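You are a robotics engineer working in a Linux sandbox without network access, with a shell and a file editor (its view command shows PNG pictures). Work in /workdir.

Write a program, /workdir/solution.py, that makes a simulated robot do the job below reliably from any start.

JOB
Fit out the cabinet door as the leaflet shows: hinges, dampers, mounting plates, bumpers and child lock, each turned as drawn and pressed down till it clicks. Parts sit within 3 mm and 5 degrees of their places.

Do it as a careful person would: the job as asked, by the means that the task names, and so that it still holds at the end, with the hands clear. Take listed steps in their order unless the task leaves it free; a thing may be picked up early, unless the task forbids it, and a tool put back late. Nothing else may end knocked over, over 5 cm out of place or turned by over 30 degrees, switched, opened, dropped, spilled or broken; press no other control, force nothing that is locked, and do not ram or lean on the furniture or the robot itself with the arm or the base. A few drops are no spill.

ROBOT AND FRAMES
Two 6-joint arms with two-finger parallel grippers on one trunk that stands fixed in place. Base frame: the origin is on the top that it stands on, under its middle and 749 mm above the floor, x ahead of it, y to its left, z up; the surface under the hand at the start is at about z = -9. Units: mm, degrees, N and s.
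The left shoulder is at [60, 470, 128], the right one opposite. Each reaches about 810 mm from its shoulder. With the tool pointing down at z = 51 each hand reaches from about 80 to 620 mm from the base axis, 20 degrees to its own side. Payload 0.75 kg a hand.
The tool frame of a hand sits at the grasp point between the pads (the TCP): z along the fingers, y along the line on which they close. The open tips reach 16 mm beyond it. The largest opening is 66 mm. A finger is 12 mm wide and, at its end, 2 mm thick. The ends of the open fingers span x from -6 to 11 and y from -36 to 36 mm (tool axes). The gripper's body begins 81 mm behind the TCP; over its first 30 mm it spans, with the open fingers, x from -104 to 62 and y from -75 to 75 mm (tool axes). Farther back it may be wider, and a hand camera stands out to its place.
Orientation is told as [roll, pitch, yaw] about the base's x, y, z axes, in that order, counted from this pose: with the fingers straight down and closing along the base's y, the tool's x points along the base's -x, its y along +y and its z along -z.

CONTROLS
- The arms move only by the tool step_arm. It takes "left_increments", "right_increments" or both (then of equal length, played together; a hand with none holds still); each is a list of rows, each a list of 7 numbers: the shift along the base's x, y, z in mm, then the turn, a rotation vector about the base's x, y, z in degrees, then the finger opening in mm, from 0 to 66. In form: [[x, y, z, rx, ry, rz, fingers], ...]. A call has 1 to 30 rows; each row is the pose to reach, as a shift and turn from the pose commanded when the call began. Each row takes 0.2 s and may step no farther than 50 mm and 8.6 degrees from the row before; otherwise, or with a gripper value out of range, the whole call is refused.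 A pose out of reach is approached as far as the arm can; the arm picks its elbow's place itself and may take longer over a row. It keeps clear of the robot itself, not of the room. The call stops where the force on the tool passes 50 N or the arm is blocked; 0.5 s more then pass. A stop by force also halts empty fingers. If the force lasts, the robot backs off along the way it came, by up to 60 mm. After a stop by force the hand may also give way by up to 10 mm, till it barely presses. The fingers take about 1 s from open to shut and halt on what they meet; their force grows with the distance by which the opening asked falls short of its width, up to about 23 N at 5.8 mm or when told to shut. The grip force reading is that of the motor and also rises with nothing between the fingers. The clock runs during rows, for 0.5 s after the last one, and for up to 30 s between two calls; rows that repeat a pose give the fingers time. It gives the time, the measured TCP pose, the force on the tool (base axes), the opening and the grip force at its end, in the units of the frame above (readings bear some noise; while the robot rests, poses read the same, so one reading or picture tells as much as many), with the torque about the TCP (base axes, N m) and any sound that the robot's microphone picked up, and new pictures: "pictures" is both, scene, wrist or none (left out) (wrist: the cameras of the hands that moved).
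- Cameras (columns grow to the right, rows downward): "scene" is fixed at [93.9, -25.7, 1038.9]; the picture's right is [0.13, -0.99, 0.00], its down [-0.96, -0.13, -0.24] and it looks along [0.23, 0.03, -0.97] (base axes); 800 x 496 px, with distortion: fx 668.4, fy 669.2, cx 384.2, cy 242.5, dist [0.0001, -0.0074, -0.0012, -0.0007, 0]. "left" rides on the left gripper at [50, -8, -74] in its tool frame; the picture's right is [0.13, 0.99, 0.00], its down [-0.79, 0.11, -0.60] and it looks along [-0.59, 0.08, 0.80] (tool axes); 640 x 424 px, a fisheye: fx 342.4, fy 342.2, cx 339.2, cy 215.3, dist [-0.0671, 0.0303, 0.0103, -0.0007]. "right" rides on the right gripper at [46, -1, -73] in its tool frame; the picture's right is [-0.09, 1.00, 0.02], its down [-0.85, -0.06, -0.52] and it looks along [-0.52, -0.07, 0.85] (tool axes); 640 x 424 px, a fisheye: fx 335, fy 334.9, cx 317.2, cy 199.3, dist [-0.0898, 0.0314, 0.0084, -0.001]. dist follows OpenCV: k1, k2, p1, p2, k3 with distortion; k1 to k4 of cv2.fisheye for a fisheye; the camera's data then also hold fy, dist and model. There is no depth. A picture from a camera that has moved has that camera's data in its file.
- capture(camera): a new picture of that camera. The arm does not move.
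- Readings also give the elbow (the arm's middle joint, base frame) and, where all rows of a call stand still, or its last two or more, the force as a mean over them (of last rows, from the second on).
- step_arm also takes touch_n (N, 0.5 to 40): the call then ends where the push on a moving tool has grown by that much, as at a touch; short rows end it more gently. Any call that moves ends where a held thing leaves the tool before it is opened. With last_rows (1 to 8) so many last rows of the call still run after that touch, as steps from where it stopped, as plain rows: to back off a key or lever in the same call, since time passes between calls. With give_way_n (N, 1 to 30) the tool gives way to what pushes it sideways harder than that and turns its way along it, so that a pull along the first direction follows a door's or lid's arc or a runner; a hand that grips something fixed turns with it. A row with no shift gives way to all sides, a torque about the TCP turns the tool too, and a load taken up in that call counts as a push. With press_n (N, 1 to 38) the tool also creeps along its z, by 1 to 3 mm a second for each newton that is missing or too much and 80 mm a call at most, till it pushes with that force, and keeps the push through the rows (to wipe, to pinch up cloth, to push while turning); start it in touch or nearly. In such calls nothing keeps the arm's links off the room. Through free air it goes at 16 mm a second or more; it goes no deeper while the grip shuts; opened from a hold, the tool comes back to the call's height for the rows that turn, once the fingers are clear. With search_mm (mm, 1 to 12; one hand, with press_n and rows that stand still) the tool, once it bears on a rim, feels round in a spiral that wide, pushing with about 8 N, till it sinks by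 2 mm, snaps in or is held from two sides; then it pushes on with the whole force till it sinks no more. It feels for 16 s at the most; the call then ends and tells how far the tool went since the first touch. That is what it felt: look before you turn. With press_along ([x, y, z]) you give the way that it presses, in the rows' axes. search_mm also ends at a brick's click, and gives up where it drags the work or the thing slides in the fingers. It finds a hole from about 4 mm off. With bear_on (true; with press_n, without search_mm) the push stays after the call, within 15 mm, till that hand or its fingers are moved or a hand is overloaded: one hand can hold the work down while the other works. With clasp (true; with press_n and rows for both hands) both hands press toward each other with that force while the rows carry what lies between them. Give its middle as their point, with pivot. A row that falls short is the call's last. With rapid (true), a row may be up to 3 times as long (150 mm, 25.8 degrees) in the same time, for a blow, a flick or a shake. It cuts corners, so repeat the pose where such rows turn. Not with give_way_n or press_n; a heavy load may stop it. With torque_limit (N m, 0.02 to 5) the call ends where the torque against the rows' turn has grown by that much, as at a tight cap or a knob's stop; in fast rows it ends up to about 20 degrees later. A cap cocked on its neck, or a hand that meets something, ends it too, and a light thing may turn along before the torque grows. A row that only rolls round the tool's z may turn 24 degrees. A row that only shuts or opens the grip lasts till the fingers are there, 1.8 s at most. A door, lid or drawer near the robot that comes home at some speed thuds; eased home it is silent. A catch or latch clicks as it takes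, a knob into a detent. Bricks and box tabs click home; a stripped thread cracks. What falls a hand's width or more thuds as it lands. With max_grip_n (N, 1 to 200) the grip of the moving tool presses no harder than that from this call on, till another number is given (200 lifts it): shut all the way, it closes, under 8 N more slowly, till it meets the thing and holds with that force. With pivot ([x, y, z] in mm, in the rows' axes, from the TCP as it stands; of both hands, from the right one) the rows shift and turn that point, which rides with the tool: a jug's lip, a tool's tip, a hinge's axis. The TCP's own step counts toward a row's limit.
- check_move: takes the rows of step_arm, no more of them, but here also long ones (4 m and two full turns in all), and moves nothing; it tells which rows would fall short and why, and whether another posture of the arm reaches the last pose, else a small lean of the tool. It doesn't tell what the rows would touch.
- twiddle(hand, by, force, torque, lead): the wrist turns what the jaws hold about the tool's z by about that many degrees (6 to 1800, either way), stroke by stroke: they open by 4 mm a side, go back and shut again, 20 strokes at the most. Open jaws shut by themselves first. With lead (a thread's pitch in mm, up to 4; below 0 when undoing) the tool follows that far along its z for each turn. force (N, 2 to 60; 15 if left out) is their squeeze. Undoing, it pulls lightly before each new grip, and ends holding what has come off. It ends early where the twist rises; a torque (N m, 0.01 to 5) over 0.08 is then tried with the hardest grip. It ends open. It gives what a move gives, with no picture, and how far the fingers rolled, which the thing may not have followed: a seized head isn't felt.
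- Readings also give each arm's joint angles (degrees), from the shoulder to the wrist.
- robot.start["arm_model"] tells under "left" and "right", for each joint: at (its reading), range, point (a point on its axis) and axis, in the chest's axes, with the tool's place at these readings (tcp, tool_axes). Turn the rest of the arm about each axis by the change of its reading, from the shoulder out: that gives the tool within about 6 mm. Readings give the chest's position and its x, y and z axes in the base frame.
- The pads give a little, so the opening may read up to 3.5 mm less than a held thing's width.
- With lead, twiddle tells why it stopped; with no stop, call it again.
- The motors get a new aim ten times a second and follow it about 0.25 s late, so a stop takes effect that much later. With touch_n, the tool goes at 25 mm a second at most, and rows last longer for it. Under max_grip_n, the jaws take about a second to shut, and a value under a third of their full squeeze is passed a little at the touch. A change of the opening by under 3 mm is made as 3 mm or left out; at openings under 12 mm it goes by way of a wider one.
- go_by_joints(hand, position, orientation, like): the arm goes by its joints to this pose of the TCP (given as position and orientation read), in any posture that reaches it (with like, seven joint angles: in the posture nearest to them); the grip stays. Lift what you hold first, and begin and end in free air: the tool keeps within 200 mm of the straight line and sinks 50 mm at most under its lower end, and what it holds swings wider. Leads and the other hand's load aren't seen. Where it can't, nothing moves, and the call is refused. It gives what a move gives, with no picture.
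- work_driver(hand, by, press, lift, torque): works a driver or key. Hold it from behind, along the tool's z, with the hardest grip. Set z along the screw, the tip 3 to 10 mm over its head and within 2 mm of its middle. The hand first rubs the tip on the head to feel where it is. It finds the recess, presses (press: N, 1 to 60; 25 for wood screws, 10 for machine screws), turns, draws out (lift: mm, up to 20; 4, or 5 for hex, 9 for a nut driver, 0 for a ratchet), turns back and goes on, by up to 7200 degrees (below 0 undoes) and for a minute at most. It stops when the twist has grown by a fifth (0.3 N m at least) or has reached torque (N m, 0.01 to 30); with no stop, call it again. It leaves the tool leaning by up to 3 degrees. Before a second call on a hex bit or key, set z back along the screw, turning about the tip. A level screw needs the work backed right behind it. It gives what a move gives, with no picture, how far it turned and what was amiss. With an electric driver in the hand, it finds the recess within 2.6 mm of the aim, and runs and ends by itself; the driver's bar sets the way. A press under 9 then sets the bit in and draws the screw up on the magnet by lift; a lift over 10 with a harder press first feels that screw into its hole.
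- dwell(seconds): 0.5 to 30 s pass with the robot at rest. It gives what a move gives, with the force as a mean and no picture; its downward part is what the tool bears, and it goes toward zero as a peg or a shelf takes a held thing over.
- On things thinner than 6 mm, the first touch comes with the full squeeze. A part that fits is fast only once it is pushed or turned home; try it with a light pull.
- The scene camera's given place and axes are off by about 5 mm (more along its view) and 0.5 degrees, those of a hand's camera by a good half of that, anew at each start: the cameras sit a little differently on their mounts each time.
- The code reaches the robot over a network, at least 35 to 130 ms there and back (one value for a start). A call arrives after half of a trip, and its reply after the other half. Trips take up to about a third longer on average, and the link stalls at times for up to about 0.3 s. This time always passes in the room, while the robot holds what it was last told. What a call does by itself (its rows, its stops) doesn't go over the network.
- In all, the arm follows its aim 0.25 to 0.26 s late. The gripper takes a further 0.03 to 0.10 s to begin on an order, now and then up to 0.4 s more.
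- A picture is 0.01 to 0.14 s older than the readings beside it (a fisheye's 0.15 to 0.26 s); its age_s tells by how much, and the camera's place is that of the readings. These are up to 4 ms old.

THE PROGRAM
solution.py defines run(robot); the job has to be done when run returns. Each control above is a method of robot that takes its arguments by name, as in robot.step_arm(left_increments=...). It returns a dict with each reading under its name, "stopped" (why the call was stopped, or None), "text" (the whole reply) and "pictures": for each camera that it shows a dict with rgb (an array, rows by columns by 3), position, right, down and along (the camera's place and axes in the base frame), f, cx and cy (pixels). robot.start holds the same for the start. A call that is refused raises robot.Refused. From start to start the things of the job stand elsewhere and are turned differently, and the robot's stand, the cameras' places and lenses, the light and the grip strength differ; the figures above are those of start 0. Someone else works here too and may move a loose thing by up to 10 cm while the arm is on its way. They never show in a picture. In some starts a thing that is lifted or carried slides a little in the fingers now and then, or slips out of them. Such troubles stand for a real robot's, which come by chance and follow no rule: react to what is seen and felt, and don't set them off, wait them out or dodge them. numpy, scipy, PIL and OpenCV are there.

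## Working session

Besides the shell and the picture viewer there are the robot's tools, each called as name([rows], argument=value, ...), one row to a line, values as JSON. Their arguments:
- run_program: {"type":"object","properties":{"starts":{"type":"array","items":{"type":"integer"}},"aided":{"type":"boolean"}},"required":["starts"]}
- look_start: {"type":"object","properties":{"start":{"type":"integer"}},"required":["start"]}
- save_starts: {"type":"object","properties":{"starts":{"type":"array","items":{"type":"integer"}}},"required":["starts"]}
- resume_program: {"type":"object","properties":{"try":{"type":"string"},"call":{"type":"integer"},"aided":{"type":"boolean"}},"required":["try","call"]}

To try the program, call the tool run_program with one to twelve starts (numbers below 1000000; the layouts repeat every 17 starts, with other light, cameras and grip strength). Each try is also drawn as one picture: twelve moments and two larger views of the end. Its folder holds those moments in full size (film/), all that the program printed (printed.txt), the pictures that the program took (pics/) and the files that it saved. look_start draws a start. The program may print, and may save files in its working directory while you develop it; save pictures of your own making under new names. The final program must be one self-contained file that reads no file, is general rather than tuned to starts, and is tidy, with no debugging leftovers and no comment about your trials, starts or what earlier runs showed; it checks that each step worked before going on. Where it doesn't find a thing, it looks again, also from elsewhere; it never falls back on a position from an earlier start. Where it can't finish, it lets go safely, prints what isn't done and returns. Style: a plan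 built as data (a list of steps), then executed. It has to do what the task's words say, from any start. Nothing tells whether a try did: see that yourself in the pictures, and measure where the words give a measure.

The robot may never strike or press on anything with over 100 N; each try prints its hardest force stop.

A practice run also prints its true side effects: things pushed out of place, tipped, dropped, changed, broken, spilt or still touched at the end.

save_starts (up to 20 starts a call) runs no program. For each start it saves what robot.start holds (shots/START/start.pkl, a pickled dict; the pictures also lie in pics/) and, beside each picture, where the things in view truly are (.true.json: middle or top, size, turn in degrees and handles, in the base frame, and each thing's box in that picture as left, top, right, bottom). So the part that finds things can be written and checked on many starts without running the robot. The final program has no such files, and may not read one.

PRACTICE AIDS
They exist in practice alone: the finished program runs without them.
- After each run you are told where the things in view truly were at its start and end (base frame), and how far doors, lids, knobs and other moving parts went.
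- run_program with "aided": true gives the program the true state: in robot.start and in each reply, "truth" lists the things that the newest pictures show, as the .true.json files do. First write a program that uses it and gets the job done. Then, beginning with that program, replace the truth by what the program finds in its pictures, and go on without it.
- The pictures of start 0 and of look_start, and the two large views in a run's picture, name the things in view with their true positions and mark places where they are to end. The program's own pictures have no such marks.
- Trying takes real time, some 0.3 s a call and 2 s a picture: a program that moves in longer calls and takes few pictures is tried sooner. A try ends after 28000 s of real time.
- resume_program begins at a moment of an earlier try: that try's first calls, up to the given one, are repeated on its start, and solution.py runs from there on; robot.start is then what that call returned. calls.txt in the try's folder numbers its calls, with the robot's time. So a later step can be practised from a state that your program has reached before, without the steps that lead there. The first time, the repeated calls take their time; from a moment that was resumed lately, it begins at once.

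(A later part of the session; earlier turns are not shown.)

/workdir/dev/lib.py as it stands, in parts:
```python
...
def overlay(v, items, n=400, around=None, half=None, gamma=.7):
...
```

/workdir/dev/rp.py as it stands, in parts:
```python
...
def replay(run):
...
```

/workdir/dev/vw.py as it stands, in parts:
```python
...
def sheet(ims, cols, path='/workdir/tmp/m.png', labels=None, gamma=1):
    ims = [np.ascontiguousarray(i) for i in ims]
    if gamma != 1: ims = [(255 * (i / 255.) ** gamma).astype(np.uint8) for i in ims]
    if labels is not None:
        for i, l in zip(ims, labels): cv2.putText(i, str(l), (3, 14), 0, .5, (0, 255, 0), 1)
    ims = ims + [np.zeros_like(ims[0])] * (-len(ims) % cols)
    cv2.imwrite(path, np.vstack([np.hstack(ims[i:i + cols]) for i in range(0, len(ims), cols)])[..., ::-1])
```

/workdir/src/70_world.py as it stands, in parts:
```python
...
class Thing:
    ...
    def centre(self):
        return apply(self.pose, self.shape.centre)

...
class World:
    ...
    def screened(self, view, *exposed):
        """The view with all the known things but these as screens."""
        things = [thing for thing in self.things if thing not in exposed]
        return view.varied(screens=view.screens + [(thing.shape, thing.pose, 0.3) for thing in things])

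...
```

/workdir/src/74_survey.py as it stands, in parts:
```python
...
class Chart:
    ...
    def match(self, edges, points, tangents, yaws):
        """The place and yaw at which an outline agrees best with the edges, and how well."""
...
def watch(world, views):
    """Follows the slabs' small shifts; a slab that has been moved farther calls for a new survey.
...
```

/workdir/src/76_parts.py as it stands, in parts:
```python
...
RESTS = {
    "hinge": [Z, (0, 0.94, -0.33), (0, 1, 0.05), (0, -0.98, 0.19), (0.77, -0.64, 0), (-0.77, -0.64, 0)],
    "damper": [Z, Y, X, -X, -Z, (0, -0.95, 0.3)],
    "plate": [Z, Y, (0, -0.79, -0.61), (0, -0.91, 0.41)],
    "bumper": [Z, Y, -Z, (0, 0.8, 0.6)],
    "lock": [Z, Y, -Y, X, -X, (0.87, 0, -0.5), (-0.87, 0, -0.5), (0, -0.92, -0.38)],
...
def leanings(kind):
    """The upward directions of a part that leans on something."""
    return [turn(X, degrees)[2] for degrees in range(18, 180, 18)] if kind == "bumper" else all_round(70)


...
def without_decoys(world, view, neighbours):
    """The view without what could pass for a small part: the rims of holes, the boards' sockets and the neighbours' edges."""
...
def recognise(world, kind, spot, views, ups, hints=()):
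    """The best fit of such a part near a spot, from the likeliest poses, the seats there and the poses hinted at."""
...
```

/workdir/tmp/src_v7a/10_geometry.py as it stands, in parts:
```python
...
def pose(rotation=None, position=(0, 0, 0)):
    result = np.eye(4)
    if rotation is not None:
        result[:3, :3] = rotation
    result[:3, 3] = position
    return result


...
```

```bash
cd /workdir && export OMP_NUM_THREADS=1 OPENBLAS_NUM_THREADS=1; cat dev/pv.py; python dev/pv.py 048_start389 406 -222 12 35 0 1900
```

```text
"""pv.py RUN x y z half [from_call to_call] : crops of the program's own pictures that look at a point"""
import sys, glob, json, os, numpy as np, cv2
from vw import *
def pics(run):
    calls = [l.split() for l in open(f'/workdir/runs/{run}/calls.txt')]
    caps = [(int(c[0]), float(c[1])) for c in calls if c[-1] == 'capture']
    files = sorted((f for f in glob.glob(f'/workdir/runs/{run}/pics/*.json') if not os.path.basename(f).startswith('000_')), key=lambda f: int(os.path.basename(f).split('_')[0]))
    return [dict(json.load(open(f)), file=f[:-4] + 'png', call=c, t=t) for (c, t), f in zip(caps, files)]
def rgb(c):
    c['rgb'] = cv2.imread(c['file'])[..., ::-1].copy(); return c
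if __name__ == '__main__':
    run = sys.argv[1]; P = np.array(sys.argv[2:5], float); half = float(sys.argv[5]); a, b = (int(x) for x in (sys.argv[6:8] or (0, 99999)))
    L = []
    for c in pics(run):
        uv = proj(c, P)
        if a <= c['call'] <= b and 30 < uv[0] < 610 and 20 < uv[1] < 260 and all(np.linalg.norm(np.subtract(c['position'], o['position'])) > 25 for o in L): L.append(c)
    L = sorted(L, key=lambda c: np.linalg.norm(c['position'] - P))[:int(os.environ.get('N', 12))]
    sheet([crop(rgb(c), P, half) for c in L], 4, labels=['%d %s' % (c['call'], np.round(c['position']).astype(int)) for c in L], gamma=.7)
```

View /workdir/tmp/m.png

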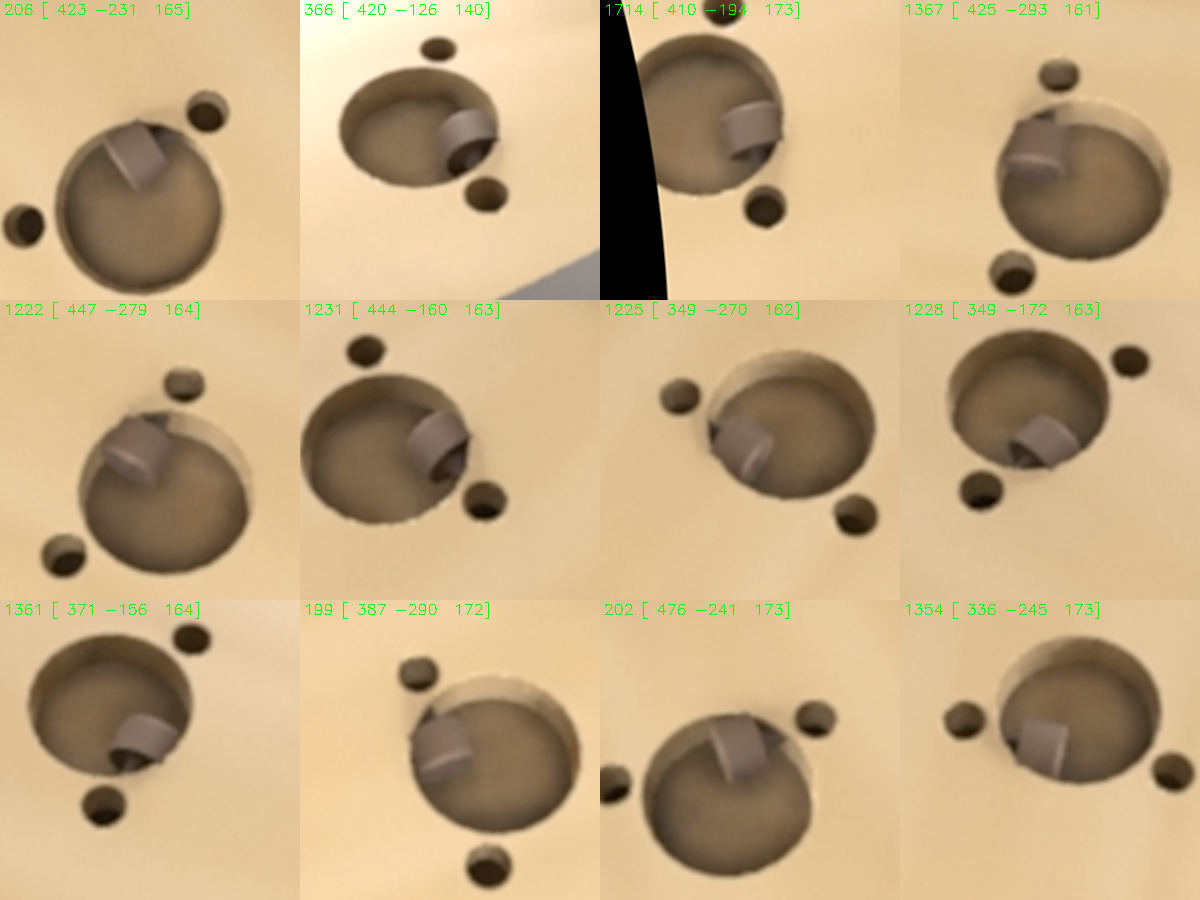

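save_starts(starts=[388,389])

```text
shots/388: start.pkl, pics/000_scene.true.json, pics/000_right.true.json, pics/000_left.true.json
shots/389: start.pkl, pics/000_scene.true.json, pics/000_right.true.json, pics/000_left.true.json
```

```bash
cd /workdir && export OMP_NUM_THREADS=1 OPENBLAS_NUM_THREADS=1; python dev/j1.py 048_start389 155 1480 | grep pic | awk '{print}' | cut -c1-60 | awk '($1<260)||($1>1200)' | paste - - | column -t | cut -c1-200
```

```text
bash: column: command not found
```

```bash
cd /workdir && cat src/20_solids.py src/30_models.py
```

```text
# ---------------------------------------------------------------- solids

class Solid:
    """A convex piece of a thing; bevel is the radius of its edges."""

    def __init__(self, points, material, bevel=0.0):
        hull = ConvexHull(np.asarray(points, float))
        self.points = hull.points[hull.vertices]
        self.planes = np.unique(hull.equations.round(5), axis=0)
        self.material, self.bevel = material, bevel
        self.centre = (self.points.min(0) + self.points.max(0)) / 2
        self.radius = np.linalg.norm(self.points - self.centre, axis=1).max()

    def scaled(self, scale):
        other = copy.copy(self)
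        other.points, other.planes = self.points * scale, self.planes * (1, 1, 1, scale)
        other.centre, other.radius = self.centre * scale, self.radius * scale
        return other

    def distance(self, points):
        """Lower bound of the distance to the solid, negative inside."""
        return (points @ self.planes[:, :3].T + self.planes[:, 3]).max(-1)

    def cast(self, eye, rays, margin=0.0):
        """How far each unit ray runs from the eye till it meets the solid, grown by margin."""
        depths = np.full(len(rays), np.inf)
        way = self.centre - eye
        near = np.flatnonzero(way @ way - (rays @ way) ** 2 < (self.radius + 2 * abs(margin)) ** 2)
        if len(near):
            rate = self.planes[:, :3] @ rays[near].T
            crossing = (margin - self.planes[:, :3] @ eye - self.planes[:, 3])[:, None] / np.where(rate == 0, 1e-9, rate)
            enter, leave = np.where(rate < 0, crossing, 0).max(0), np.where(rate < 0, np.inf, crossing).min(0)
            depths[near] = np.where(leave > enter, enter, np.inf)
        return depths

    def edges(self):
        """Ends and adjoining face normals of each edge."""
        hull = ConvexHull(self.points)
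        for face, neighbours in enumerate(hull.neighbors):
            for corner, other in enumerate(neighbours):
                first, second = hull.equations[[face, other], :3]
                if other > face and first @ second < 0.9999:
                    yield (*hull.points[np.delete(hull.simplices[face], corner)], first, second)


def box(x, y, z, material, bevel=0.0, chamfer=0.0):
    low, high = np.array([sorted(x), sorted(y), sorted(z)], float).T
    insets = chamfer * (1 - np.eye(3))
    corners = [c for inset in insets for c in itertools.product(*zip(low + inset, high - inset))]
    return Solid(np.unique(corners, axis=0), material, bevel)


def circle(centre, radius, normal=Z, count=32):
    a = np.linspace(0, 2 * np.pi, count, endpoint=False)[:, None]
    return np.asarray(centre, float) + radius * (np.cos(a) * X + np.sin(a) * np.cross(normal, X))


def rectangle(x, y, z):
    return np.array([(x[0], y[0], z), (x[1], y[0], z), (x[1], y[1], z), (x[0], y[1], z)], float)


def rod(start, end, radius, material, bevel=0.0, chamfer=0.0):
    """A cylinder, chamfered at its end."""
    start, end = np.array(start, float), np.array(end, float)
    axis = unit(end - start)
    count = 32 if radius > 6 else 16
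    rings = [(start, radius), (end - chamfer * axis, radius), (end, radius - chamfer)]
    points = np.vstack([circle(centre, r, axis, count) for centre, r in rings])
    return Solid(np.unique(points.round(6), axis=0), material, bevel)


class Shape:
    """Convex solids and flat marks (outline, normal, material), sampled along their edges."""

    def __init__(self, solids, marks=(), spacing=1.0):
        self.solids = solids
        self.marks = [Solid(np.vstack([loop - 11.5 * (material == "hole") * normal, loop + 0.05 * normal]), material)
                      for loop, normal, material in marks]
        self.corners = np.vstack([s.points for s in self.solids])
        self.centre = (self.corners.min(0) + self.corners.max(0)) / 2
        self.half = self.corners.max(0) - self.centre
        self.radius = np.linalg.norm(self.corners - self.centre, axis=1).max()
        samples = [self._exposed(solid, spacing) for solid in self.solids]
        for loop, normal, _ in marks:
            sides = [(a, b, normal, normal) for a, b in zip(loop, np.roll(loop, -1, axis=0))]
            samples.append(self._sample(sides, spacing, 0.0))
        table = np.vstack(samples)
        self.points, self.tangents, self.first, self.second = (table[:, i:i + 3] for i in (0, 3, 6, 9))
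        self.lengths, self.bevels = table[:, 12], table[:, 13]
        bend = (self.first * self.second).sum(1)
        self.flat = bend > 0.99999
        self.sharp = self.flat | (bend < 0.8)
        sparse = self.points[np.unique((self.points / 3).round(), axis=0, return_index=True)[1]]
        self.cloud = np.c_[sparse, np.zeros(len(sparse))]

    def scaled(self, scale):
        other = copy.copy(self)
        for name in ("corners", "centre", "half", "radius", "points", "lengths", "bevels", "cloud"):
            setattr(other, name, getattr(self, name) * scale)
        other.solids = [solid.scaled(scale) for solid in self.solids]
        other.marks = [mark.scaled(scale) for mark in self.marks]
        return other

    @staticmethod
    def _sample(edges, spacing, bevel):
        rows = []
        for a, b, first, second in edges:
            length = np.linalg.norm(b - a)
            count = max(1, round(length / spacing))
            points = a + (np.arange(count)[:, None] + 0.5) / count * (b - a)
            common = np.r_[(b - a) / length, first, second, length / count, bevel]
            rows.append(np.c_[points, np.tile(common, (count, 1))])
        return np.vstack(rows)

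    def _exposed(self, solid, spacing):
        """Edge samples of a solid, without those that are buried or run flush into another."""
        table = self._sample(solid.edges(), spacing, solid.bevel)
        points, first, second = table[:, :3], table[:, 6:9], table[:, 9:12]

        def buried(probes):
            inside = [other.distance(probes) < 0 for other in self.solids if other is not solid]
            return np.any(inside + [np.zeros(len(probes), bool)], axis=0)

        outer, one, two = (buried(points + 0.15 * unit(way)) for way in (first + second, first - second, second - first))
        crease = outer & (one != two)
        table[crease, 13] = 0
        return table[crease | ~(outer | one | two)]

    @property
    def holes(self):
        return [mark for mark in self.marks if mark.material == "hole"]

    def distance(self, points):
        result = np.min([solid.distance(points) for solid in self.solids], axis=0)
        close = np.flatnonzero(result < 3)
        for hole in self.holes if len(close) else ():
            walls = hole.planes[hole.planes[:, 2] < 0.5]
            result[close] = np.maximum(result[close], -(points[close] @ walls[:, :3].T + walls[:, 3]).max(1))
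        return result

    def hides(self, points, eye, margin):
        """Whether the shape, grown by margin, lies between each point and the eye."""
        ranges = np.linalg.norm(points - eye, axis=1)
        rays, way = (points - eye) / ranges[:, None], self.centre - eye
        if not (way @ way - (rays @ way) ** 2 < self.radius ** 2).any():
            return np.zeros(len(points), bool)
        depths = np.min([solid.cast(eye, rays, margin) for solid in self.solids], axis=0)
        hidden = depths < ranges
        for hole in self.holes if hidden.any() else ():
            inside = hidden & (np.linalg.norm(points - hole.centre, axis=1) < hole.radius)
            inside[inside] = hole.distance(points[inside]) < 1
            hidden[inside] = hole.cast(eye, rays[inside], margin) > depths[inside]
        return hidden

    def cast(self, eye, rays):
        """The depth and the material that each ray meets."""
        pieces = self.solids + self.marks
        depths = np.array([piece.cast(eye, rays) for piece in pieces])
        return depths.min(0), np.array([piece.material for piece in pieces])[depths.argmin(0)]

    def outline(self, eye):
        """Indices and places of the edge samples seen from eye, and which of them are contours."""
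        sight = unit(eye - self.points)
        first, second = (sight * self.first).sum(1), (sight * self.second).sum(1)
        contour = (first > 0) != (second > 0)
        index = np.flatnonzero(contour | (self.sharp & (np.minimum(first, second) > 0.12)))
        index = index[~self.hides(self.points[index] + 0.4 * sight[index], eye, -0.04)]
        first, second = self.first[index], self.second[index]
        middle = (first + second) / (1 + (first * second).sum(1, keepdims=True))
        across = unit(np.cross(self.tangents[index], sight[index]))
        across *= np.sign((across * middle).sum(1, keepdims=True))
        outward = np.where(contour[index, None], across, unit(middle))
        return index, self.points[index] + self.bevels[index, None] * (outward - middle), contour[index]


# ---------------------------------------------------------------- the things, in mm at nominal size

DOOR_TOP, BOARD_TOP = 21.0, 24.0
CUP_BORES = [(-90.0, 92.5), (90.0, 92.5)]
BUMPER_BORES = [(-132.0, -98.0), (132.0, -98.0)]
LOCK_BORE = (0.0, -85.0)


def bores(holes, height):
    return [(circle((x, y, height), r, count=32 if r > 6 else 16), Z, "hole") for x, y, r in holes]


def hinge_holes(x, y):
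    return [(x, y, 17.3), (x - 22.5, y - 9.5, 3.7), (x + 22.5, y - 9.5, 3.7)]


def lock_holes(x, y):
    return [(x - 16, y, 4.8), (x + 16, y, 2.7)]


def door_model():
    """Origin on the table under its middle; the hinges sit along +y."""
    solids = [box((-150, 150), (-115, 115), (2, 16), "white")]
    for side in (-1, 1):
        solids += [box((-150, 150), (side * 58, side * 115), (16, DOOR_TOP), "white"),
                   box((side * 93.1, side * 150), (-58, 58), (16, DOOR_TOP), "white")]
    holes = lock_holes(*LOCK_BORE) + [(x, y, 2.4) for x, y in BUMPER_BORES]
    holes += [hole for centre in CUP_BORES for hole in hinge_holes(*centre)]
    return solids, bores(holes, DOOR_TOP) + [(rectangle((-35, 35), (-14, 10), 16), Z, "blue")]


def board_model(side):
    """A board with places for the parts; the left one is the right one's mirror image, without the lock's."""
    solids = [box((-90, 90), (-110, 110), (2, BOARD_TOP), "wood"),
              box((side * 30.7, side * 49.3), (-12.1, 4.1), (BOARD_TOP, 36), "wood")]
    holes = [(side * -50, -5, 8.8), (side * -50, -75, 3.2), *hinge_holes(0, 65)] + lock_holes(40, -75) * (side > 0)
    return solids, bores(holes, BOARD_TOP) + [(rectangle((side * 34, side * 46), (-8.8, 0.8), 36), Z, "hole")]


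def hinge_model():
    """Origin under the flange, on the cup's axis; the arm's channel faces +y."""
    wing = [circle((x, y, z), 7, count=16) for x in (-24, 24) for y in (-11.9, -6.9) for z in (0, 2)]
    solids = [rod((0, 0, 0), (0, 0, -11), 17.2, "steel", chamfer=1.2),
              rod((0, 0, 0), (0, 0, 2), 18.3, "steel"),
              Solid(np.vstack(wing), "steel"),
              box((-6.8, 6.8), (3.2, 13.2), (2, 10.8), "grey"),
              box((-8.9, 8.9), (3.0, 16.6), (10.8, 64.6), "steel", 0.8),
              box((-8.9, 8.9), (16.6, 22.3), (17, 21.7), "steel", 0.5)]
    marks = [(rectangle((-6.4, 6.4), (-14.3, -3.5), 2), Z, "hole")]
    marks += [(circle((0, 3, z), 3.2, -Y, 16), -Y, "steel") for z in (34.7, 53.1)]
    for side in (-1, 1):
        solids += [rod((side * 22.5, -9.5, 0), (side * 22.5, -9.5, -10.2), 3.7, "steel", chamfer=0.8),
                   box((side * 6.1, side * 8.9), (16.6, 22.3), (21.7, 66), "steel", 0.5)]
        marks.append((circle((side * 22.5, -9.5, 2.5), 3.7, Z, 16), Z, "steel"))
    return solids, marks


def damper_model():
    """Origin under the middle of the body; the plunger points along +y."""
    solids = [box((-11.9, 11.9), (-8.95, 8.95), (0, 19.2), "grey", chamfer=2.5),
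              box((-6, 6), (-2.9, 6.9), (-7.4, 0), "grey", 0.6),
              rod((0, 8.95, 13.4), (0, 12.5, 13.4), 3.9, "orange", 0.5)]
    return solids, [(rectangle((-4.1, 4.1), (0.85, 8.15), 19.3), Z, "orange")]


def plate_model():
    """Origin under the stem; the dowels point along +y."""
    solids = [box((-5.35, 5.35), (-3.7, 3.7), (0, 52), "steel", 0.7),
              box((-24.8, 24.8), (3.7, 6.3), (22.2, 42.2), "steel", 0.7)]
    solids += [rod((x, 6.3, 32.2), (x, 16.6, 32.2), 4, "white", chamfer=0.8) for x in (-16, 16)]
    return solids, []


def bumper_model():
    """Origin under the head."""
    return [rod((0, 0, 0), (0, 0, 9), 6.9, "brown", chamfer=0.8),
            rod((0, 0, 0), (0, 0, -8), 2.45, "brown", chamfer=0.9)], []


def lock_model():
    """Origin under the middle of the body; the hook points along -y."""
    hook = [(x, y, z) for x in (-7.8, 7.8) for y, z in ((1.9, 30), (-10.7, 30), (-2.1, 40), (1.9, 40))]
    return [box((-23, 23), (-13, 13), (0, 16), "white", chamfer=2.6),
            rod((-16, 0, 0), (-16, 0, -10), 4.7, "white", chamfer=0.9),
            rod((16, 0, 0), (16, 0, -10), 2.7, "white", chamfer=0.9),
            box((-7.8, 7.8), (-2.1, 1.9), (16, 30), "red"), Solid(hook, "red")], []


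ROBOT_COLUMNS = [(0, 0, 115, 60), (0, 0, 900, 25), (60, 470, 170, 78), (60, -470, 170, 78), (60, 470, 9, 98), (60, -470, 9, 98)]
TIP = np.array([3.4, 0.2, 15.85])       # the middle between the fingertips, in the tool frame
FINGER_SECTIONS = [(15.85, -1.57, 8.42, -0.05, 1.7), (-42, -22.4, 19.8, 5.76, 27.5),
                   (-51, -26, 28, 6.6, 31.5), (-66, -28, 30, 8, 34)]


def finger_pair(gap, sections):
    """A stretch of both fingers in the tool frame; a section is z, two x and two distances from the opening."""
    return [Solid([(x, 0.2 + side * (gap / 2 + y), z) for z, x0, x1, y0, y1 in sections
                   for x in (x0, x1) for y in (y0, y1)], "black") for side in (-1, 1)]


def fingers(gap):
    return finger_pair(gap, FINGER_SECTIONS[:2])


def finger_roots(gap):
    return finger_pair(gap, FINGER_SECTIONS[1:])


@functools.cache
def hand_cloud(gap):
    """Points all over the hand in the tool frame, each with the radius that it stands for."""
    rows = []
    for z in (15.85, 13, 10, 7, 4, 0, -4, -8, -13, -18, -24, -30, -36, -42, -51, -58, -66):
        x0, x1, y0, y1 = (np.interp(z, *np.array(FINGER_SECTIONS)[::-1, [0, i]].T) for i in range(1, 5))
        rows += [(x, 0.2 + side * (gap / 2 + y), z, max(0, -z / 20))
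                 for side in (-1, 1) for x in np.linspace(x0, x1, 5) for y in (y0, y1)]
    blocks = [((-30, 24), (-70, 70), (-86, -106)), ((50, 62), (-14, 14), (-78, -100)),
              ((-102, -40), (-16, 16), (-99, -135)), ((-30, 30), (-30, 30), (-120, -230)),
              ((-24, 24), (gap / 2 + 10, gap / 2 + 34), (-74, -74)), ((-24, 24), (-gap / 2 - 10, -gap / 2 - 34), (-74, -74))]
    for block in blocks:
        axes = [np.linspace(a, b, 1 + int(np.ceil(abs(b - a) / 18))) for a, b in block]
        rows += [(*p, 11) for p in itertools.product(*axes) if any(v in ends for v, ends in zip(p, block))]
    return np.array(rows)


SEATS = {
    "hinge": [(x, y, DOOR_TOP) for x, y in CUP_BORES],
    "damper": [(x, y - 10.9, DOOR_TOP + 2) for x, y in CUP_BORES],
    "plate": [(x, y + 20.6, DOOR_TOP + 21.7) for x, y in CUP_BORES],
    "bumper": [(x, y, DOOR_TOP) for x, y in BUMPER_BORES],
    "lock": [(*LOCK_BORE, DOOR_TOP)],
}
HOLDERS = {
    ("left board", "plate"): [pose(turn(Z, yaw), (-40, -4, BOARD_TOP)) for yaw in (0, 180)],
    ("right board", "plate"): [pose(turn(Z, yaw), (40, -4, BOARD_TOP)) for yaw in (0, 180)],
    ("right board", "lock"): [pose(None, (40, -75, BOARD_TOP))],
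}
COUNTS = {"hinge": 2, "plate": 2, "lock": 1, "damper": 2, "bumper": 2}
BOARDS = ("left board", "right board")
MODELS = {"door": door_model, "left board": lambda: board_model(-1), "right board": lambda: board_model(1),
          "hinge": hinge_model, "damper": damper_model, "plate": plate_model, "bumper": bumper_model, "lock": lock_model}


@functools.cache
def nominal_shape(kind):
    return Shape(*MODELS[kind](), spacing={"hinge": 1.5, "plate": 1.5, "lock": 1.5, "damper": 1, "bumper": 1}.get(kind, 3))
```

```bash
cd /workdir && export OMP_NUM_THREADS=1 OPENBLAS_NUM_THREADS=1; python dev/j1.py 048_start389 155 4600 | grep pic > tmp/j389.txt; python - <<'EOF'
import re, numpy as np
rows=[]
for l in open('/workdir/tmp/j389.txt'):
    m=re.match(r'(\d+) pic (\d+) (\w+) \[(.*?)\]',l); p=np.array(m[4].split(),float); rows.append((int(m[1]),int(m[2]),m[3],p))
g=[]
for r in rows:
    if r[3][2]>165: 
        if g and g[-1]!='S': g.append('S')
        continue
    if g and g[-1]!='S' and len(g[-1])<4 and np.linalg.norm(g[-1][0][3][:2]-r[3][:2])<75: g[-1].append(r)
    else: g.append([r])
out=[]
for x in g:
    if x=='S': out.append('\nSURVEY'); continue
    if x[0][0]<260 or x[0][0]>1150:
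        c=np.mean([r[3] for r in x],0); near=np.linalg.norm(c[:2]-(406,-222))<45
        out.append('(%d,%d)%s'%(c[0],c[1],str([r[1] for r in x]) if near else '@%d'%x[0][1]))
print(' '.join(out))
EOF
```

```text
(448,219)@192 (431,-131)@210 (404,-217)[224, 227, 230, 234] (346,-255)@238 (239,-359)@254 (416,-229)[268, 272, 275, 278] (361,302)@284 
SURVEY 
SURVEY 
SURVEY 
SURVEY 
SURVEY (338,5)@1220 (219,152)@1224 (235,165)@1260 (402,-219)[1287, 1290, 1293, 1296] 
SURVEY (295,347)@1398 (404,-217)[1413, 1418, 1421, 1424] (404,-222)[1428, 1431, 1434, 1437] 
SURVEY (372,294)@1548 (416,-229)[1565, 1568, 1571, 1575] (438,217)@1581 (288,-71)@1596 (256,-253)@1608 (194,372)@1624 (212,-129)@1640 (223,178)@1657 
SURVEY (337,-183)@1774 (301,238)@1792 (398,402)@1804 (381,-74)@1820 (418,105)@1834 (420,190)@1841 (426,-87)@1853 (439,244)@1868 (177,-331)@1885 
SURVEY (404,-216)[1993, 1996, 1999, 2002] (274,190)@2008 (471,-152)@2024 (205,515)@2041 (427,-572)@2056 (294,347)@2073 (199,572)@2086 (344,-262)@2101 
SURVEY (430,264)@2221 (416,-45)@2238 (510,421)@2252 (414,-228)[2268, 2271, 2274, 2277] (402,-213)[2280, 2283, 2286, 2289] (556,512)@2294 (372,295)@2306 (258,-251)@2323 
SURVEY (199,390)@2443 (416,177)@2456 (63,109)@2471 (437,223)@2486 (296,346)@2499 (192,369)@2512 (225,176)@2524 (399,401)@2536 
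SURVEY (415,-53)@2643 (340,-585)@2657 (527,-582)@2669 (380,-82)@2682 (405,-218)[2697, 2700, 2704, 2707] (209,-135)@2710 (290,-72)@2724 (414,140)@2739 
SURVEY (216,390)@2860 (425,158)@2874 (465,-151)@2893 (440,-72)@2907 (302,240)@2925 (335,-182)@2941 (431,264)@2957 (401,-216)[2973, 2977, 2980, 2983] 
SURVEY (433,252)@3094 (219,391)@3107 (66,108)@3121 (344,-263)@3138 (298,347)@3153 (435,219)@3165 (266,-257)@3181 (396,399)@3198 
SURVEY (298,196)@3306 (447,-570)@3322 (266,190)@3337 (416,-230)[3353, 3356, 3359, 3362] (426,-571)@3365 (392,-68)@3379 (291,-74)@3392 (417,164)@3408 
SURVEY (204,442)@3525 (555,515)@3539 (415,-229)[3553, 3556, 3559, 3562] (214,-133)@3565 (194,380)@3579 (476,-152)@3594 (224,177)@3612 (430,126)@3624 (393,173)@3634 
SURVEY (364,397)@3742 (180,-332)@3758 (301,238)@3774 (337,-183)@3790 (428,-78)@3803 (372,293)@3819 (296,348)@3834 (60,106)@3846 
SURVEY (217,481)@3956 
SURVEY (215,460)@3966 (272,186)@3970 (448,-568)@3985 (201,530)@4001 
SURVEY (429,264)@4116 (421,-46)@4132 (553,511)@4146 (346,-270)@4162 (302,238)@4176 (414,-228)[4191, 4194, 4197, 4200] (261,-254)@4204 (400,-214)[4216, 4219, 4222, 4225] 
SURVEY (295,394)@4337 (402,-217)[4354, 4357, 4360, 4363] (404,-223)[4366, 4369, 4372, 4375] 
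SURVEY (198,548)@4477 
SURVEY (212,500)@4487 (524,-579)@4492 (427,-571)@4505 (427,222)@4521 (448,-571)@4538 (279,190)@4553 (219,-128)@4569 (385,-74)@4581
```

```bash
cd /workdir/dev && export OMP_NUM_THREADS=1 OPENBLAS_NUM_THREADS=1; cat > rp3.py <<'EOF'
from rp import *
w,V,N=replay('048_start389')
SETS=[[224, 227, 230, 234],[268, 272, 275, 278],[1287, 1290, 1293, 1296],[1413, 1418, 1421, 1424],[1428, 1431, 1434, 1437],[1565, 1568, 1571, 1575],[1993, 1996, 1999, 2002],[2268, 2271, 2274, 2277],[2280, 2283, 2286, 2289],[2697, 2700, 2704, 2707],[2973, 2977, 2980, 2983],[4216, 4219, 4222, 4225],[4354, 4357, 4360, 4363],[4366, 4369, 4372, 4375]]
if __name__=='__main__':
    b=[s for s in w.slabs.values() if s.kind=='right board'][0]; print(b.centre,w.table,w.scale)
    spot=np.r_[b.centre[:2]+(57,15),w.table+24*w.scale+6]; ims=[]
    for i,S in enumerate(SETS):
        views=[V(n) for n in S]; watch(w,views)
        for ups in (RESTS['bumper'],leanings('bumper')):
            f=recognise(w,'bumper',spot,views,ups); print(S[0],'%.2f/%.1f/%.1f sup %.1f'%(f.score,f.merit,f.evidence,f.support),f.pose[:3,3],f.pose[:3,2],end=' | ')
        print()
        if i in (0,2,4): ims+=[overlay(without_decoys(w,w.screened(v),[]),[(w.shapes['bumper'],f.pose)],300,half=26) for v in views]
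    sheet(ims,4)
EOF
time python rp3.py
```

```text
 verify 0.90 0.87 0.87 0.89 0.81 0.93 0.91 0.89 
 verify 0.88 0.88 0.90 0.84 0.85 0.86 0.89 0.90 
 bearings scale 1.068 [343.  21.   4.] 3 69 {d 0.85/994 0.3}
[ 348.74 -240.13   11.75] -8.544809883050839 1.0681476759259552
224 0.39/2.6/6.0 sup 19.9 [ 405.34 -227.15   11.62] [ 0.1  -0.96  0.25] | 224 0.41/3.6/4.6 sup 22.8 [ 404.97 -224.72   15.91] [ 0.09 -0.94 -0.32] | 
268 0.37/1.8/3.0 sup 24.2 [ 406.33 -234.63   11.89] [-0.08  0.99  0.1 ] | 268 0.40/2.9/5.9 sup 21.7 [ 405.81 -226.5    11.58] [ 0.14 -0.99  0.1 ] | 
1287 0.39/3.4/5.3 sup 27.0 [ 406.07 -234.45   12.95] [-0.08  1.    0.03] | 1287 0.34/-0.7/2.4 sup 24.8 [ 405.8  -230.11   14.35] [ 0.32 -0.08 -0.94] | 
1413 0.57/10.6/13.9 sup 26.7 [ 405.46 -225.4    12.66] [ 0.12 -0.99 -0.02] | 1413 0.57/10.6/13.9 sup 26.7 [ 405.46 -225.4    12.66] [ 0.12 -0.99 -0.02] | 
1428 0.37/1.5/2.0 sup 24.7 [ 406.53 -234.72   12.06] [-0.08  0.99  0.08] | 1428 0.39/2.8/3.3 sup 25.4 [ 406.49 -234.16   11.97] [-0.11  0.97  0.2 ] | 
1565 0.35/0.1/1.7 sup 22.1 [ 405.95 -234.58   12.74] [-0.02  1.    0.05] | 1565 0.43/4.7/7.3 sup 22.8 [ 405.46 -226.5    12.06] [ 0.13 -0.98  0.12] | 
1993 0.36/1.2/3.5 sup 22.5 [ 406.2  -234.91   12.7 ] [-0.12  0.99  0.02] | 1993 0.38/2.2/4.4 sup 21.2 [ 404.65 -224.68   16.51] [ 0.08 -0.92 -0.38] | 
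2268 0.00/0.0/0.0 sup 0.0 [ 405.74 -225.13   23.09] [0. 0. 1.] | 2268 0.40/2.6/5.8 sup 19.8 [ 405.07 -227.46   12.03] [ 0.13 -0.96  0.24] | 
2280 0.38/2.4/3.2 sup 24.9 [ 406.62 -234.7    12.92] [-0.2   0.98  0.  ] | 2280 0.40/3.0/4.3 sup 21.0 [ 404.98 -224.84   15.47] [ 0.1  -0.95 -0.3 ] | 
2697 0.36/1.1/3.3 sup 22.5 [ 405.69 -234.33   12.33] [0.01 1.   0.08] | 2697 0.36/1.1/3.3 sup 22.5 [ 405.69 -234.33   12.33] [0.01 1.   0.08] | 
2973 0.37/1.5/3.4 sup 19.2 [ 405.59 -224.99   14.66] [-0.04 -0.98 -0.19] | 2973 0.39/2.5/3.3 sup 21.5 [ 404.89 -224.94   15.42] [ 0.08 -0.95 -0.32] | 
4216 0.38/2.4/5.0 sup 25.4 [ 406.23 -234.37   12.56] [-0.1   0.99  0.08] | 4216 0.35/0.4/4.2 sup 24.3 [ 405.83 -230.19   14.15] [ 0.31 -0.07 -0.95] | 
4354 0.37/1.9/3.6 sup 23.4 [ 405.87 -234.35   12.39] [-0.02  1.    0.1 ] | 4354 0.37/1.9/3.6 sup 23.4 [ 405.87 -234.35   12.39] [-0.02  1.    0.1 ] | 
4366 0.35/0.3/2.4 sup 24.7 [ 406.5  -234.9    13.17] [-0.13  0.99 -0.05] | 4366 0.35/0.6/3.4 sup 23.0 [ 404.48 -224.74   16.72] [ 0.04 -0.93 -0.35] | 
real	0m50.844s
user	0m50.575s
sys	0m0.324s
```

View /workdir/tmp/m.png

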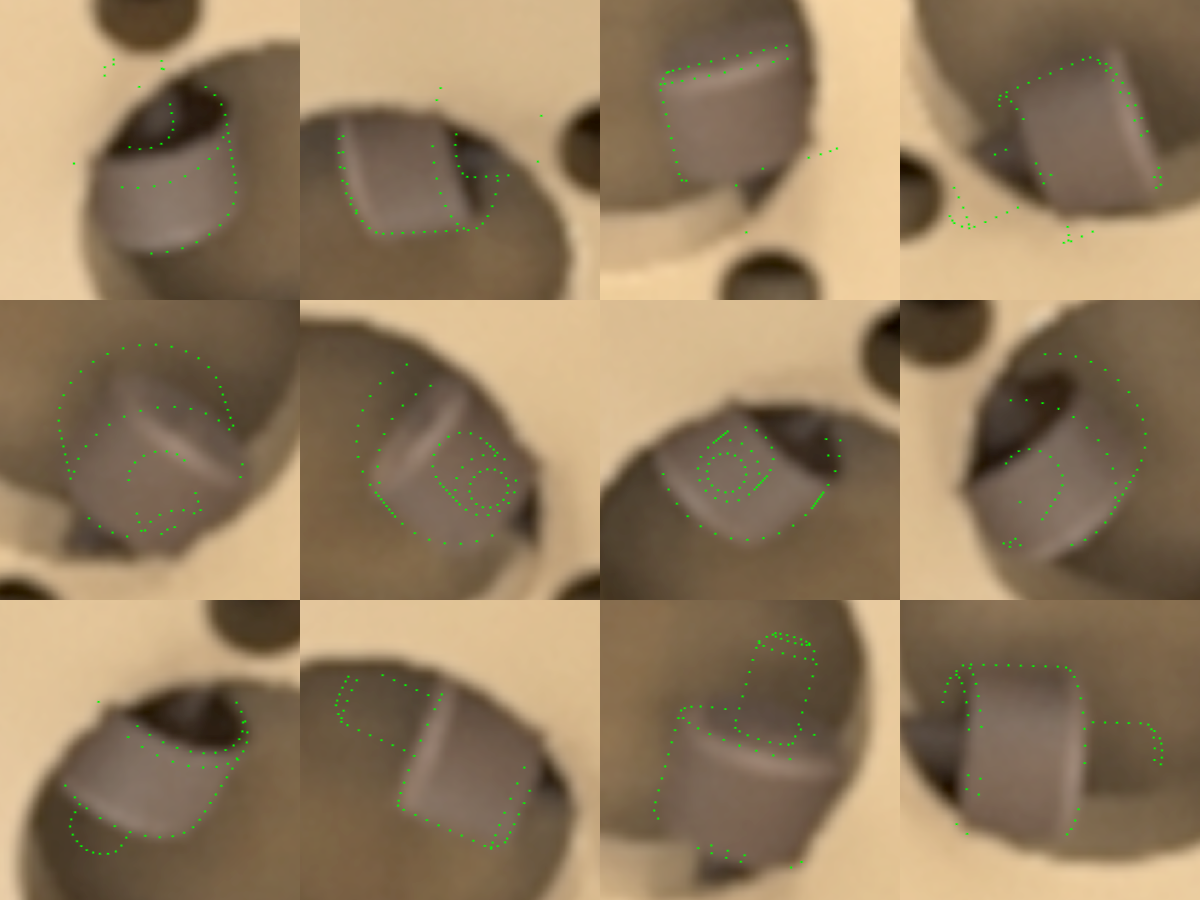

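```bash
cd /workdir && cat src/80_planner.py
```

```text
# ---------------------------------------------------------------- choosing grasps and places to set parts down

@dataclass
class Handling:
    """How a kind of part is handled, in its own frame and at nominal size."""
    depth: float        # how far it sinks into its seat
    top: tuple          # where it is pressed home
    aside: tuple        # a shift by which it comes down on the rim of its hole
    pinches: list       # closing axis, a point, how far the fingertips reach past it, width and cost
    stands: list        # upward direction and cost on a level face


HANDLING = {
    "hinge": Handling(11, (0, 9, 66), (4.5, 0, 0),
                      [(X, (0, 11, 46), 1, 17.8, 0), (X, (0, 11, 30), 1, 17.8, 0.2), (Y, (0, 12.65, 48), 1, 19.3, 4)],
                      [(Z, 0), ((0, 0.94, -0.33), 0.5), ((0, -0.98, 0.19), 0.5)]),
    "damper": Handling(7.4, (0, 0, 19.2), (0, -7, 0),
                       [(X, (0, 0, 9), 1, 23.8, 0), (Y, (0, 1.78, 13), 1, 21.45, 2), (Z, (0, 2, 5.9), 1, 26.6, 1)],
                       [(Z, 0.7), (Y, 0), ((0, -0.95, 0.3), 0), (-Y, 0.5), (X, 0), (-X, 0), (-Z, 0)]),
    "plate": Handling(44.3, (0, 0, 52), (4.5, -1.5, 0),
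                      [(Y, (0, 0, 46), 1, 7.4, 0), (X, (0, 0, 46), 1, 10.7, 0.3),
                       (X, (0, 0, 14), 1, 10.7, 1), (X, (0, 5, 32.2), 3.5, 49.6, 2)],
                      [(Y, 2), ((0, -0.79, -0.61), 2), ((0, -0.91, 0.41), 2), (Z, 5)]),
    "bumper": Handling(8, (0, 0, 9), (5, 0, 0),
                       [(X, (0, 0, 4.5), 1, 13.8, 0), (X, (0, 0, 2.5), 1, 13.8, 0.5),
                        (X, (0, 0, -4.5), 1, 4.9, 2), (Z, (0, 0, 0.5), 1, 17, 4)],
                       [(Y, 1), (-Y, 1), (-Z, 0), (Z, 20)]),
    "lock": Handling(10, (0, 0, 40), (4.5, 0, 0),
                     [(X, (0, 0, 8), 1, 46, 0), (Y, (0, 0, 7), 1, 26, 0)],
                     [(Y, 0), (-Y, 0), (X, 1.5), (-X, 1.5), (Z, 5)]),
}
PLAYS = {7.0: 0.0, 4.5: 0.3, 2.5: 1.0}  # room on each side of a part between the open fingers, and its cost
RETREAT = 32.0


@dataclass(eq=False)
class Grasp:
    pose: np.ndarray    # the tool in the part's frame
    width: float
    cost: float = 0.0
    rough: bool = False     # good enough to carry the part, but not to fit it


@dataclass(eq=False)
class Place:
    """A pose for a part; in a hole of a slab it has a depth."""
    pose: np.ndarray
    cost: float = 0.0
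    depth: float = 0.0
    slab: Thing = None
    final: bool = False

    @property
    def release(self):
        """The pose from which the part finds the rest of the way by itself."""
        return shifted(self.pose, (self.depth > 0) * (1 + self.depth / 7) * Z)

    def tracker(self):
        """A function that gives the pose, wherever its slab is seen later on."""
        if self.slab is None:
            return lambda: self.pose
        relative = inverse(self.slab.pose) @ self.pose
        return lambda: self.slab.pose @ relative


@dataclass
class Hold:
    """The hand of an arm on a part at one place."""
    arm: Arm
    grasp: Grasp
    place: Place
    opening: float
    cost: float

    @property
    def tool(self):
        return self.place.release @ self.grasp.pose


def backed(T, distance):
    return T @ pose(None, -distance * Z)


@functools.cache
def grasps(kind, scale):
    """The ways to pinch a part without touching it elsewhere."""
    cloud, result = nominal_shape(kind).cloud[:, :3] * scale, []
    for axis, point, reach, width, cost in HANDLING[kind].pinches:
        for closing, degrees in itertools.product((axis, -axis), range(0, 360, 10)):
            along = turn(axis, degrees) @ np.roll(axis, 1)
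            T = pose(np.c_[np.cross(closing, along), closing, along], np.multiply(point, scale) + reach * along) @ pose(None, -TIP)
            swept = np.vstack([apply(inverse(backed(T, distance)), cloud) for distance in range(0, 30, 3)])
            if finger_screen(round(width * scale + 4)).distance(swept).min() > 1:
                result.append(Grasp(T, width * scale, cost))
    return result


def rough_grasps(world, part):
    """For many attitudes of the hand, the pinch with the most room that holds a part just as it lies."""
    steps = np.arange(-part.shape.radius - 6, part.shape.radius + 6, 1.25)
    plane = np.dstack(np.meshgrid(steps, steps)) @ [X, Z]
    tips = hand_cloud(0)[hand_cloud(0)[:, 2] > -20] - np.r_[TIP, 0]
    result = []
    for yaw, roll, pitch in itertools.product(range(0, 360, 15), (-22, 0, 22), (-20, 0, 20)):
        T = inverse(part.pose) @ pose(turn(Z, yaw) @ turn(X, roll) @ turn(Y, pitch) @ TOOL_DOWN, part.centre)
        sides = [1e5 - part.shape.cast(eye, unit(apply(T, plane).reshape(-1, 3) - eye))[0] for eye in apply(T, [1e5 * Y, -1e5 * Y])]
        sides = np.maximum(sides, -99).reshape(2, *plane.shape[:2])
        front, back, thickness = (cv2.dilate(layer, np.ones((16, 7)), anchor=(3, 15)) for layer in (*sides, sum(sides)))
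        width = front + back
        slope, skew = width - cv2.erode(width, np.ones((3, 3))), 1 - thickness / width
        costs = 2 + 1.5 * slope + 15 * skew + np.linalg.norm(plane, axis=2) / 20
        cells = np.flatnonzero((width > 4) & (width < 54) & (slope < 1.6) & (skew < 0.2))
        options = []
        for cell in cells[::1 + len(cells) // 20]:
            middle = plane.reshape(-1, 3)[cell] + (front - back).flat[cell] / 2 * Y
            options.append(Grasp(T @ pose(None, middle - TIP), width.flat[cell], costs.flat[cell], True))
        if options:
            clouds = [placed(tips + np.sign(tips[:, 1:2]) * [0, g.width / 2 + 2.5, 0, 0], part.pose @ g.pose @ pose(None, TIP))
                      for g in options]
            room, play = (thing.gaps(np.vstack(clouds)).reshape(len(options), -1).min(1) for thing in (world, part))
            for option, mm in zip(options, play):
                option.cost += 2 * max(2 - mm, 0) ** 2
            result.append(options[np.argmin(tightness(room) + [g.cost for g in options])])
    return result


def variants(kind, place):
    """The place in all the turns that look the same."""
    turns = range(0, 360, 15) if kind == "bumper" else [0]
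    return [replace(place, pose=place.pose @ pose(turn(Z, degrees))) for degrees in turns]


def free_spots(world):
    """Level, empty spots on the slabs and on the table between them and the arms, each with its free radius."""
    chart = Chart((90, -540), (560, 540))
    heights = world.floor(chart.places)
    feet = [apply(slab.pose, slab.shape.corners) for slab in world.slabs.values()] + [arm.linkage.shoulder for arm in world.arms]
    bounds = ConvexHull(np.vstack(feet)[:, :2]).equations
    free = (chart.places @ bounds[:, :2].T + bounds[:, 2]).max(2) < 30
    free &= cv2.morphologyEx(heights, cv2.MORPH_GRADIENT, np.ones((3, 3))) < 0.5
    free &= (chart.places[..., 0] > 180) | (abs(chart.places[..., 1]) < 350)
    for thing in world.things:
        free &= ~chart.over(thing, 6) | (thing in world.slabs.values())
        for hole in thing.shape.holes:
            free &= np.linalg.norm(chart.places - apply(thing.pose, hole.centre)[:2], axis=2) > hole.radius - 5
    room = cv2.distanceTransform(np.pad(free, 1).astype(np.uint8), cv2.DIST_L2, 5)[1:-1, 1:-1] * chart.CELL
    merits, spots = np.minimum(room, 55) - np.linalg.norm(chart.places - world.door.centre[:2], axis=2) / 100, []
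    while len(spots) < 16 and merits.max() > 22:
        cell = np.unravel_index(merits.argmax(), merits.shape)
        spots.append((np.r_[chart.places[cell], heights[cell]], room[cell]))
        merits[np.linalg.norm(chart.places - chart.places[cell], axis=2) < 95] = 0
    return spots


def resting_places(world, kind, stands):
    """Where a part can be set down to be taken anew: on a free spot, or in its holder on a board."""
    shape, handling, places = world.shapes[kind], HANDLING[kind], []
    for (spot, room), (up, cost), yaw in itertools.product(free_spots(world), stands, range(0, 360, 30)):
        if room > shape.radius + 5:
            rotation = turn(Z, yaw) @ resting(up)
            T = pose(rotation, np.r_[(spot - rotation @ shape.centre)[:2], spot[2] - (shape.corners @ rotation[2]).min()])
            places.append(Place(T, cost + 20 / (room - shape.radius) + abs(spot[1]) / 500))
    for board in world.slabs.values():
        for T in HOLDERS.get((board.kind, kind), []):
            T = board.pose @ pose(T[:3, :3], T[:3, 3] * world.scale)
            if all(part.gaps(placed(shape.cloud, T)).min() > 8 for part in world.parts):
                places += variants(kind, Place(T, 3, min(handling.depth, 12) * world.scale, board))
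    return places


def posture_cost(arm, tools, depths):
    """The cost of each of these tool poses by its tilt and by how near to its limits the arm comes on the way."""
    lifted = tools + (depths + 20)[:, None, None] * np.outer(np.eye(4)[2], np.eye(4)[3])
    margin = np.min([arm.linkage.margin(arm.solve(T)) for T in (tools, lifted, backed(tools, RETREAT))], axis=0)
    sight = unit(TIP - arm.calibration.mounts[arm.side][:3, 3])
    tilt, slant = (np.arccos(np.clip(-tools[:, 2, :3] @ way, -1, 1)) for way in (Z, sight))
    stretch = np.maximum(np.linalg.norm(tools[:, :2, 3] - arm.linkage.shoulder[:2], axis=1) - 600, 0) / 70
    costs = 1.2 * tilt ** 2 + np.where(depths > 0, 1, 0.3) * (slant ** 2 + 2 * tilt ** 12 + stretch ** 2) + 4 / (2 + abs(margin))
    return np.where(margin > 0.5, costs, np.inf)


def tightness(clearance):
    """The cost of passing a thing so closely."""
    return np.where(clearance > -1.2, np.maximum(2 - clearance / 2, 0) ** 2, np.inf)


def hand_room(world, gap, tools):
    """The least distance between the things and the hand at these poses."""
    least = world.clearance(np.vstack([placed(hand_cloud(round(gap)), T) for T in tools]))
    points = np.vstack([apply(thing.pose, thing.shape.cloud[:, :3]) for thing in world.things])
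    points = np.vstack([apply(inverse(T), points) for T in tools])
    points = points[np.linalg.norm(points + 15 * Z, axis=1) < 45 + gap / 2]
    return min([least, *finger_screen(round(gap)).distance(points)])


def rate(world, arm, grasp, place):
    """A hold's cost: the open hand comes and goes along its fingers, the shut one straight up and down."""
    T = place.release @ grasp.pose
    shut = hand_room(world, grasp.width, [shifted(T, height * Z) for height in (8, 20, 40, 70)])
    way = [T, backed(T, RETREAT / 2), *(shifted(backed(T, RETREAT), height * Z) for height in (0, 25, 55))]
    best = Hold(arm, grasp, place, 66, np.inf)
    for play, cost in PLAYS.items() if grasp.width else [(0, 0)]:
        if cost + tightness(shut) < best.cost:
            opening = min(grasp.width + 2 * play, 66)
            cost += tightness(min(shut, hand_room(world, opening, way)))
            best = min(best, Hold(arm, grasp, place, opening, cost), key=lambda hold: hold.cost)
    best.cost += 0.7 * sum(np.less(apart(T, failed), (15, 14)).all() for failed in world.failures) ** 2
    best.cost += grasp.cost / 2 + posture_cost(arm, T[None], np.array([place.depth]))[0]
    return best


def hopeful_costs(world, places, hands):
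    """The least that each hand, an arm and a grasp, can cost at each place."""
    poses, depths = np.array([place.release for place in places]), np.array([place.depth for place in places])
    floors = np.where([place.cost > 0 for place in places], world.floor(poses[:, :3, 3]), world.table)
    costs = np.full((len(places), len(hands)), np.inf)
    for column, (arm, grasp) in enumerate(hands):
        tools = poses @ grasp.pose
        rows, cloud = np.flatnonzero((tools[:, 2, 2] < -0.45) & ~(grasp.rough & (depths > 0))), hand_cloud(round(grasp.width + 5))
        if len(rows):
            lowest = (tools[rows, 2, :3] @ cloud[:, :3].T - cloud[:, 3]).min(1) + tools[rows, 2, 3]
            costs[rows, column] = posture_cost(arm, tools[rows], depths[rows]) + tightness(lowest - floors[rows]) + grasp.cost / 2
    return costs


def cheapest_moves(costs, tolls, starts, ends):
    """The cheapest chain of moves (row, column, row) from a start to an end; each stop on the way has a toll."""
    to_go = np.where(ends, 0, np.inf)
    for _ in range(7):
        onward = (costs + to_go[:, None]).min(0)
        to_go = np.where(ends, 0, (costs + onward).min(1) + tolls)
    row = (costs[:starts] + onward).min(1).argmin()
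    moves = []
    while not ends[row] and (costs[row] + onward).min() < np.inf:
        column = (costs[row] + onward).argmin()
        moves.append((row, column, row := (costs[:, column] + to_go).argmin()))
    return moves


def plan_moves(world, part, seat, extra=(), holder=None):
    """The moves, each a hold to take the part and one to set it down, that bring a part to its seat."""
    hands = [(arm, grasp) for arm in world.arms for grasp in (*grasps(part.kind, world.scale), *extra)]
    starts = variants(part.kind, Place(part.pose))
    places = starts + variants(part.kind, seat) + resting_places(world, part.kind, HANDLING[part.kind].stands)
    if holder:
        hands.append((holder, replace(holder.grasp, pose=inverse(part.pose))))
    costs, holds = hopeful_costs(world, places, hands), {}
    if holder:
        costs[:len(starts)] = np.inf
        costs[0, -1], holds[0, len(hands) - 1] = 0, None
    tolls = np.array([3 + place.cost if place.cost else np.inf for place in places])
    ends = np.array([place.final for place in places])
    while moves := cheapest_moves(costs, tolls, len(starts), ends):
        unrated = {(row, column) for start, column, end in moves for row in (start, end)} - set(holds)
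        if not unrated:
            break
        for row, column in unrated:
            holds[row, column] = rate(world, *hands[column], places[row])
            costs[row, column] = holds[row, column].cost
    return [(holds[start, column], holds[end, column]) for start, column, end in moves]


def plan_pick(world, part, seat):
    """The hold to take a part with, on its way to a seat."""
    with world.without(part):
        moves = plan_moves(world, part, seat)
        if not moves or moves[0][0].cost > 4:
            moves = plan_moves(world, part, seat, rough_grasps(world, part))
    if not moves:
        raise Trouble(f"there is no way to bring the {part.kind} to its seat")
    say("plan", describe(moves))  #D
    return moves[0][0]


def plan_release(world, arm, seat):
    """The hold to set an arm's load down with: in its seat, on the way there, or else as it hangs."""
    if moves := plan_moves(world, arm.load, seat, holder=arm):
        say("release", describe(moves))  #D
        return moves[0][1]
    grasp = replace(arm.grasp, pose=inverse(arm.load.pose), rough=True)
    stands = HANDLING[arm.load.kind].stands + [((arm.tool @ arm.load.pose)[2, :3], 25), (-grasp.pose[:3, 2], 30)]
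    places = resting_places(world, arm.load.kind, stands)
    costs = hopeful_costs(world, places, [(arm, grasp)])[:, 0] + [place.cost for place in places]
    holds = (rate(world, arm, grasp, places[row]) for row in np.argsort(costs) if costs[row] < np.inf)
    if hold := next((hold for hold in holds if hold.cost < np.inf), None):
        say("release anywhere", show(hold))  #D
        return hold
    raise Trouble(f"there is no place for the {arm.load.kind}")


def plan_press(world, part, seat):
    """The hold that sets the edge of the shut fingertips level on the top of a part."""
    top, holds = apply(seat.pose, np.multiply(HANDLING[part.kind].top, world.scale)), []
    with world.without(part):
        for arm, lean, swing, spin in itertools.product(world.arms, (0, 10, 20, 30, 38), range(-90, 91, 30), (-90, 90)):
            x, y, _ = top - arm.linkage.shoulder
            rotation = turn(Z, np.degrees(np.arctan2(y, x)) + swing) @ turn(Y, -lean) @ turn(Z, spin) @ TOOL_DOWN
            edge = TIP - 1.7 * np.sign(rotation[2, 1].round(3)) * Y
            T = pose(rotation, top - rotation @ edge)
            if arm.linkage.margin(arm.solve(T)) > 0:
                holds.append(rate(world, arm, Grasp(inverse(seat.pose) @ T, 0, lean / 15), replace(seat, depth=0)))
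    best = min(holds, key=lambda hold: hold.cost, default=None)
    if best is None or best.cost == np.inf:
        raise Trouble(f"the {part.kind} is out of reach")
    return best
```

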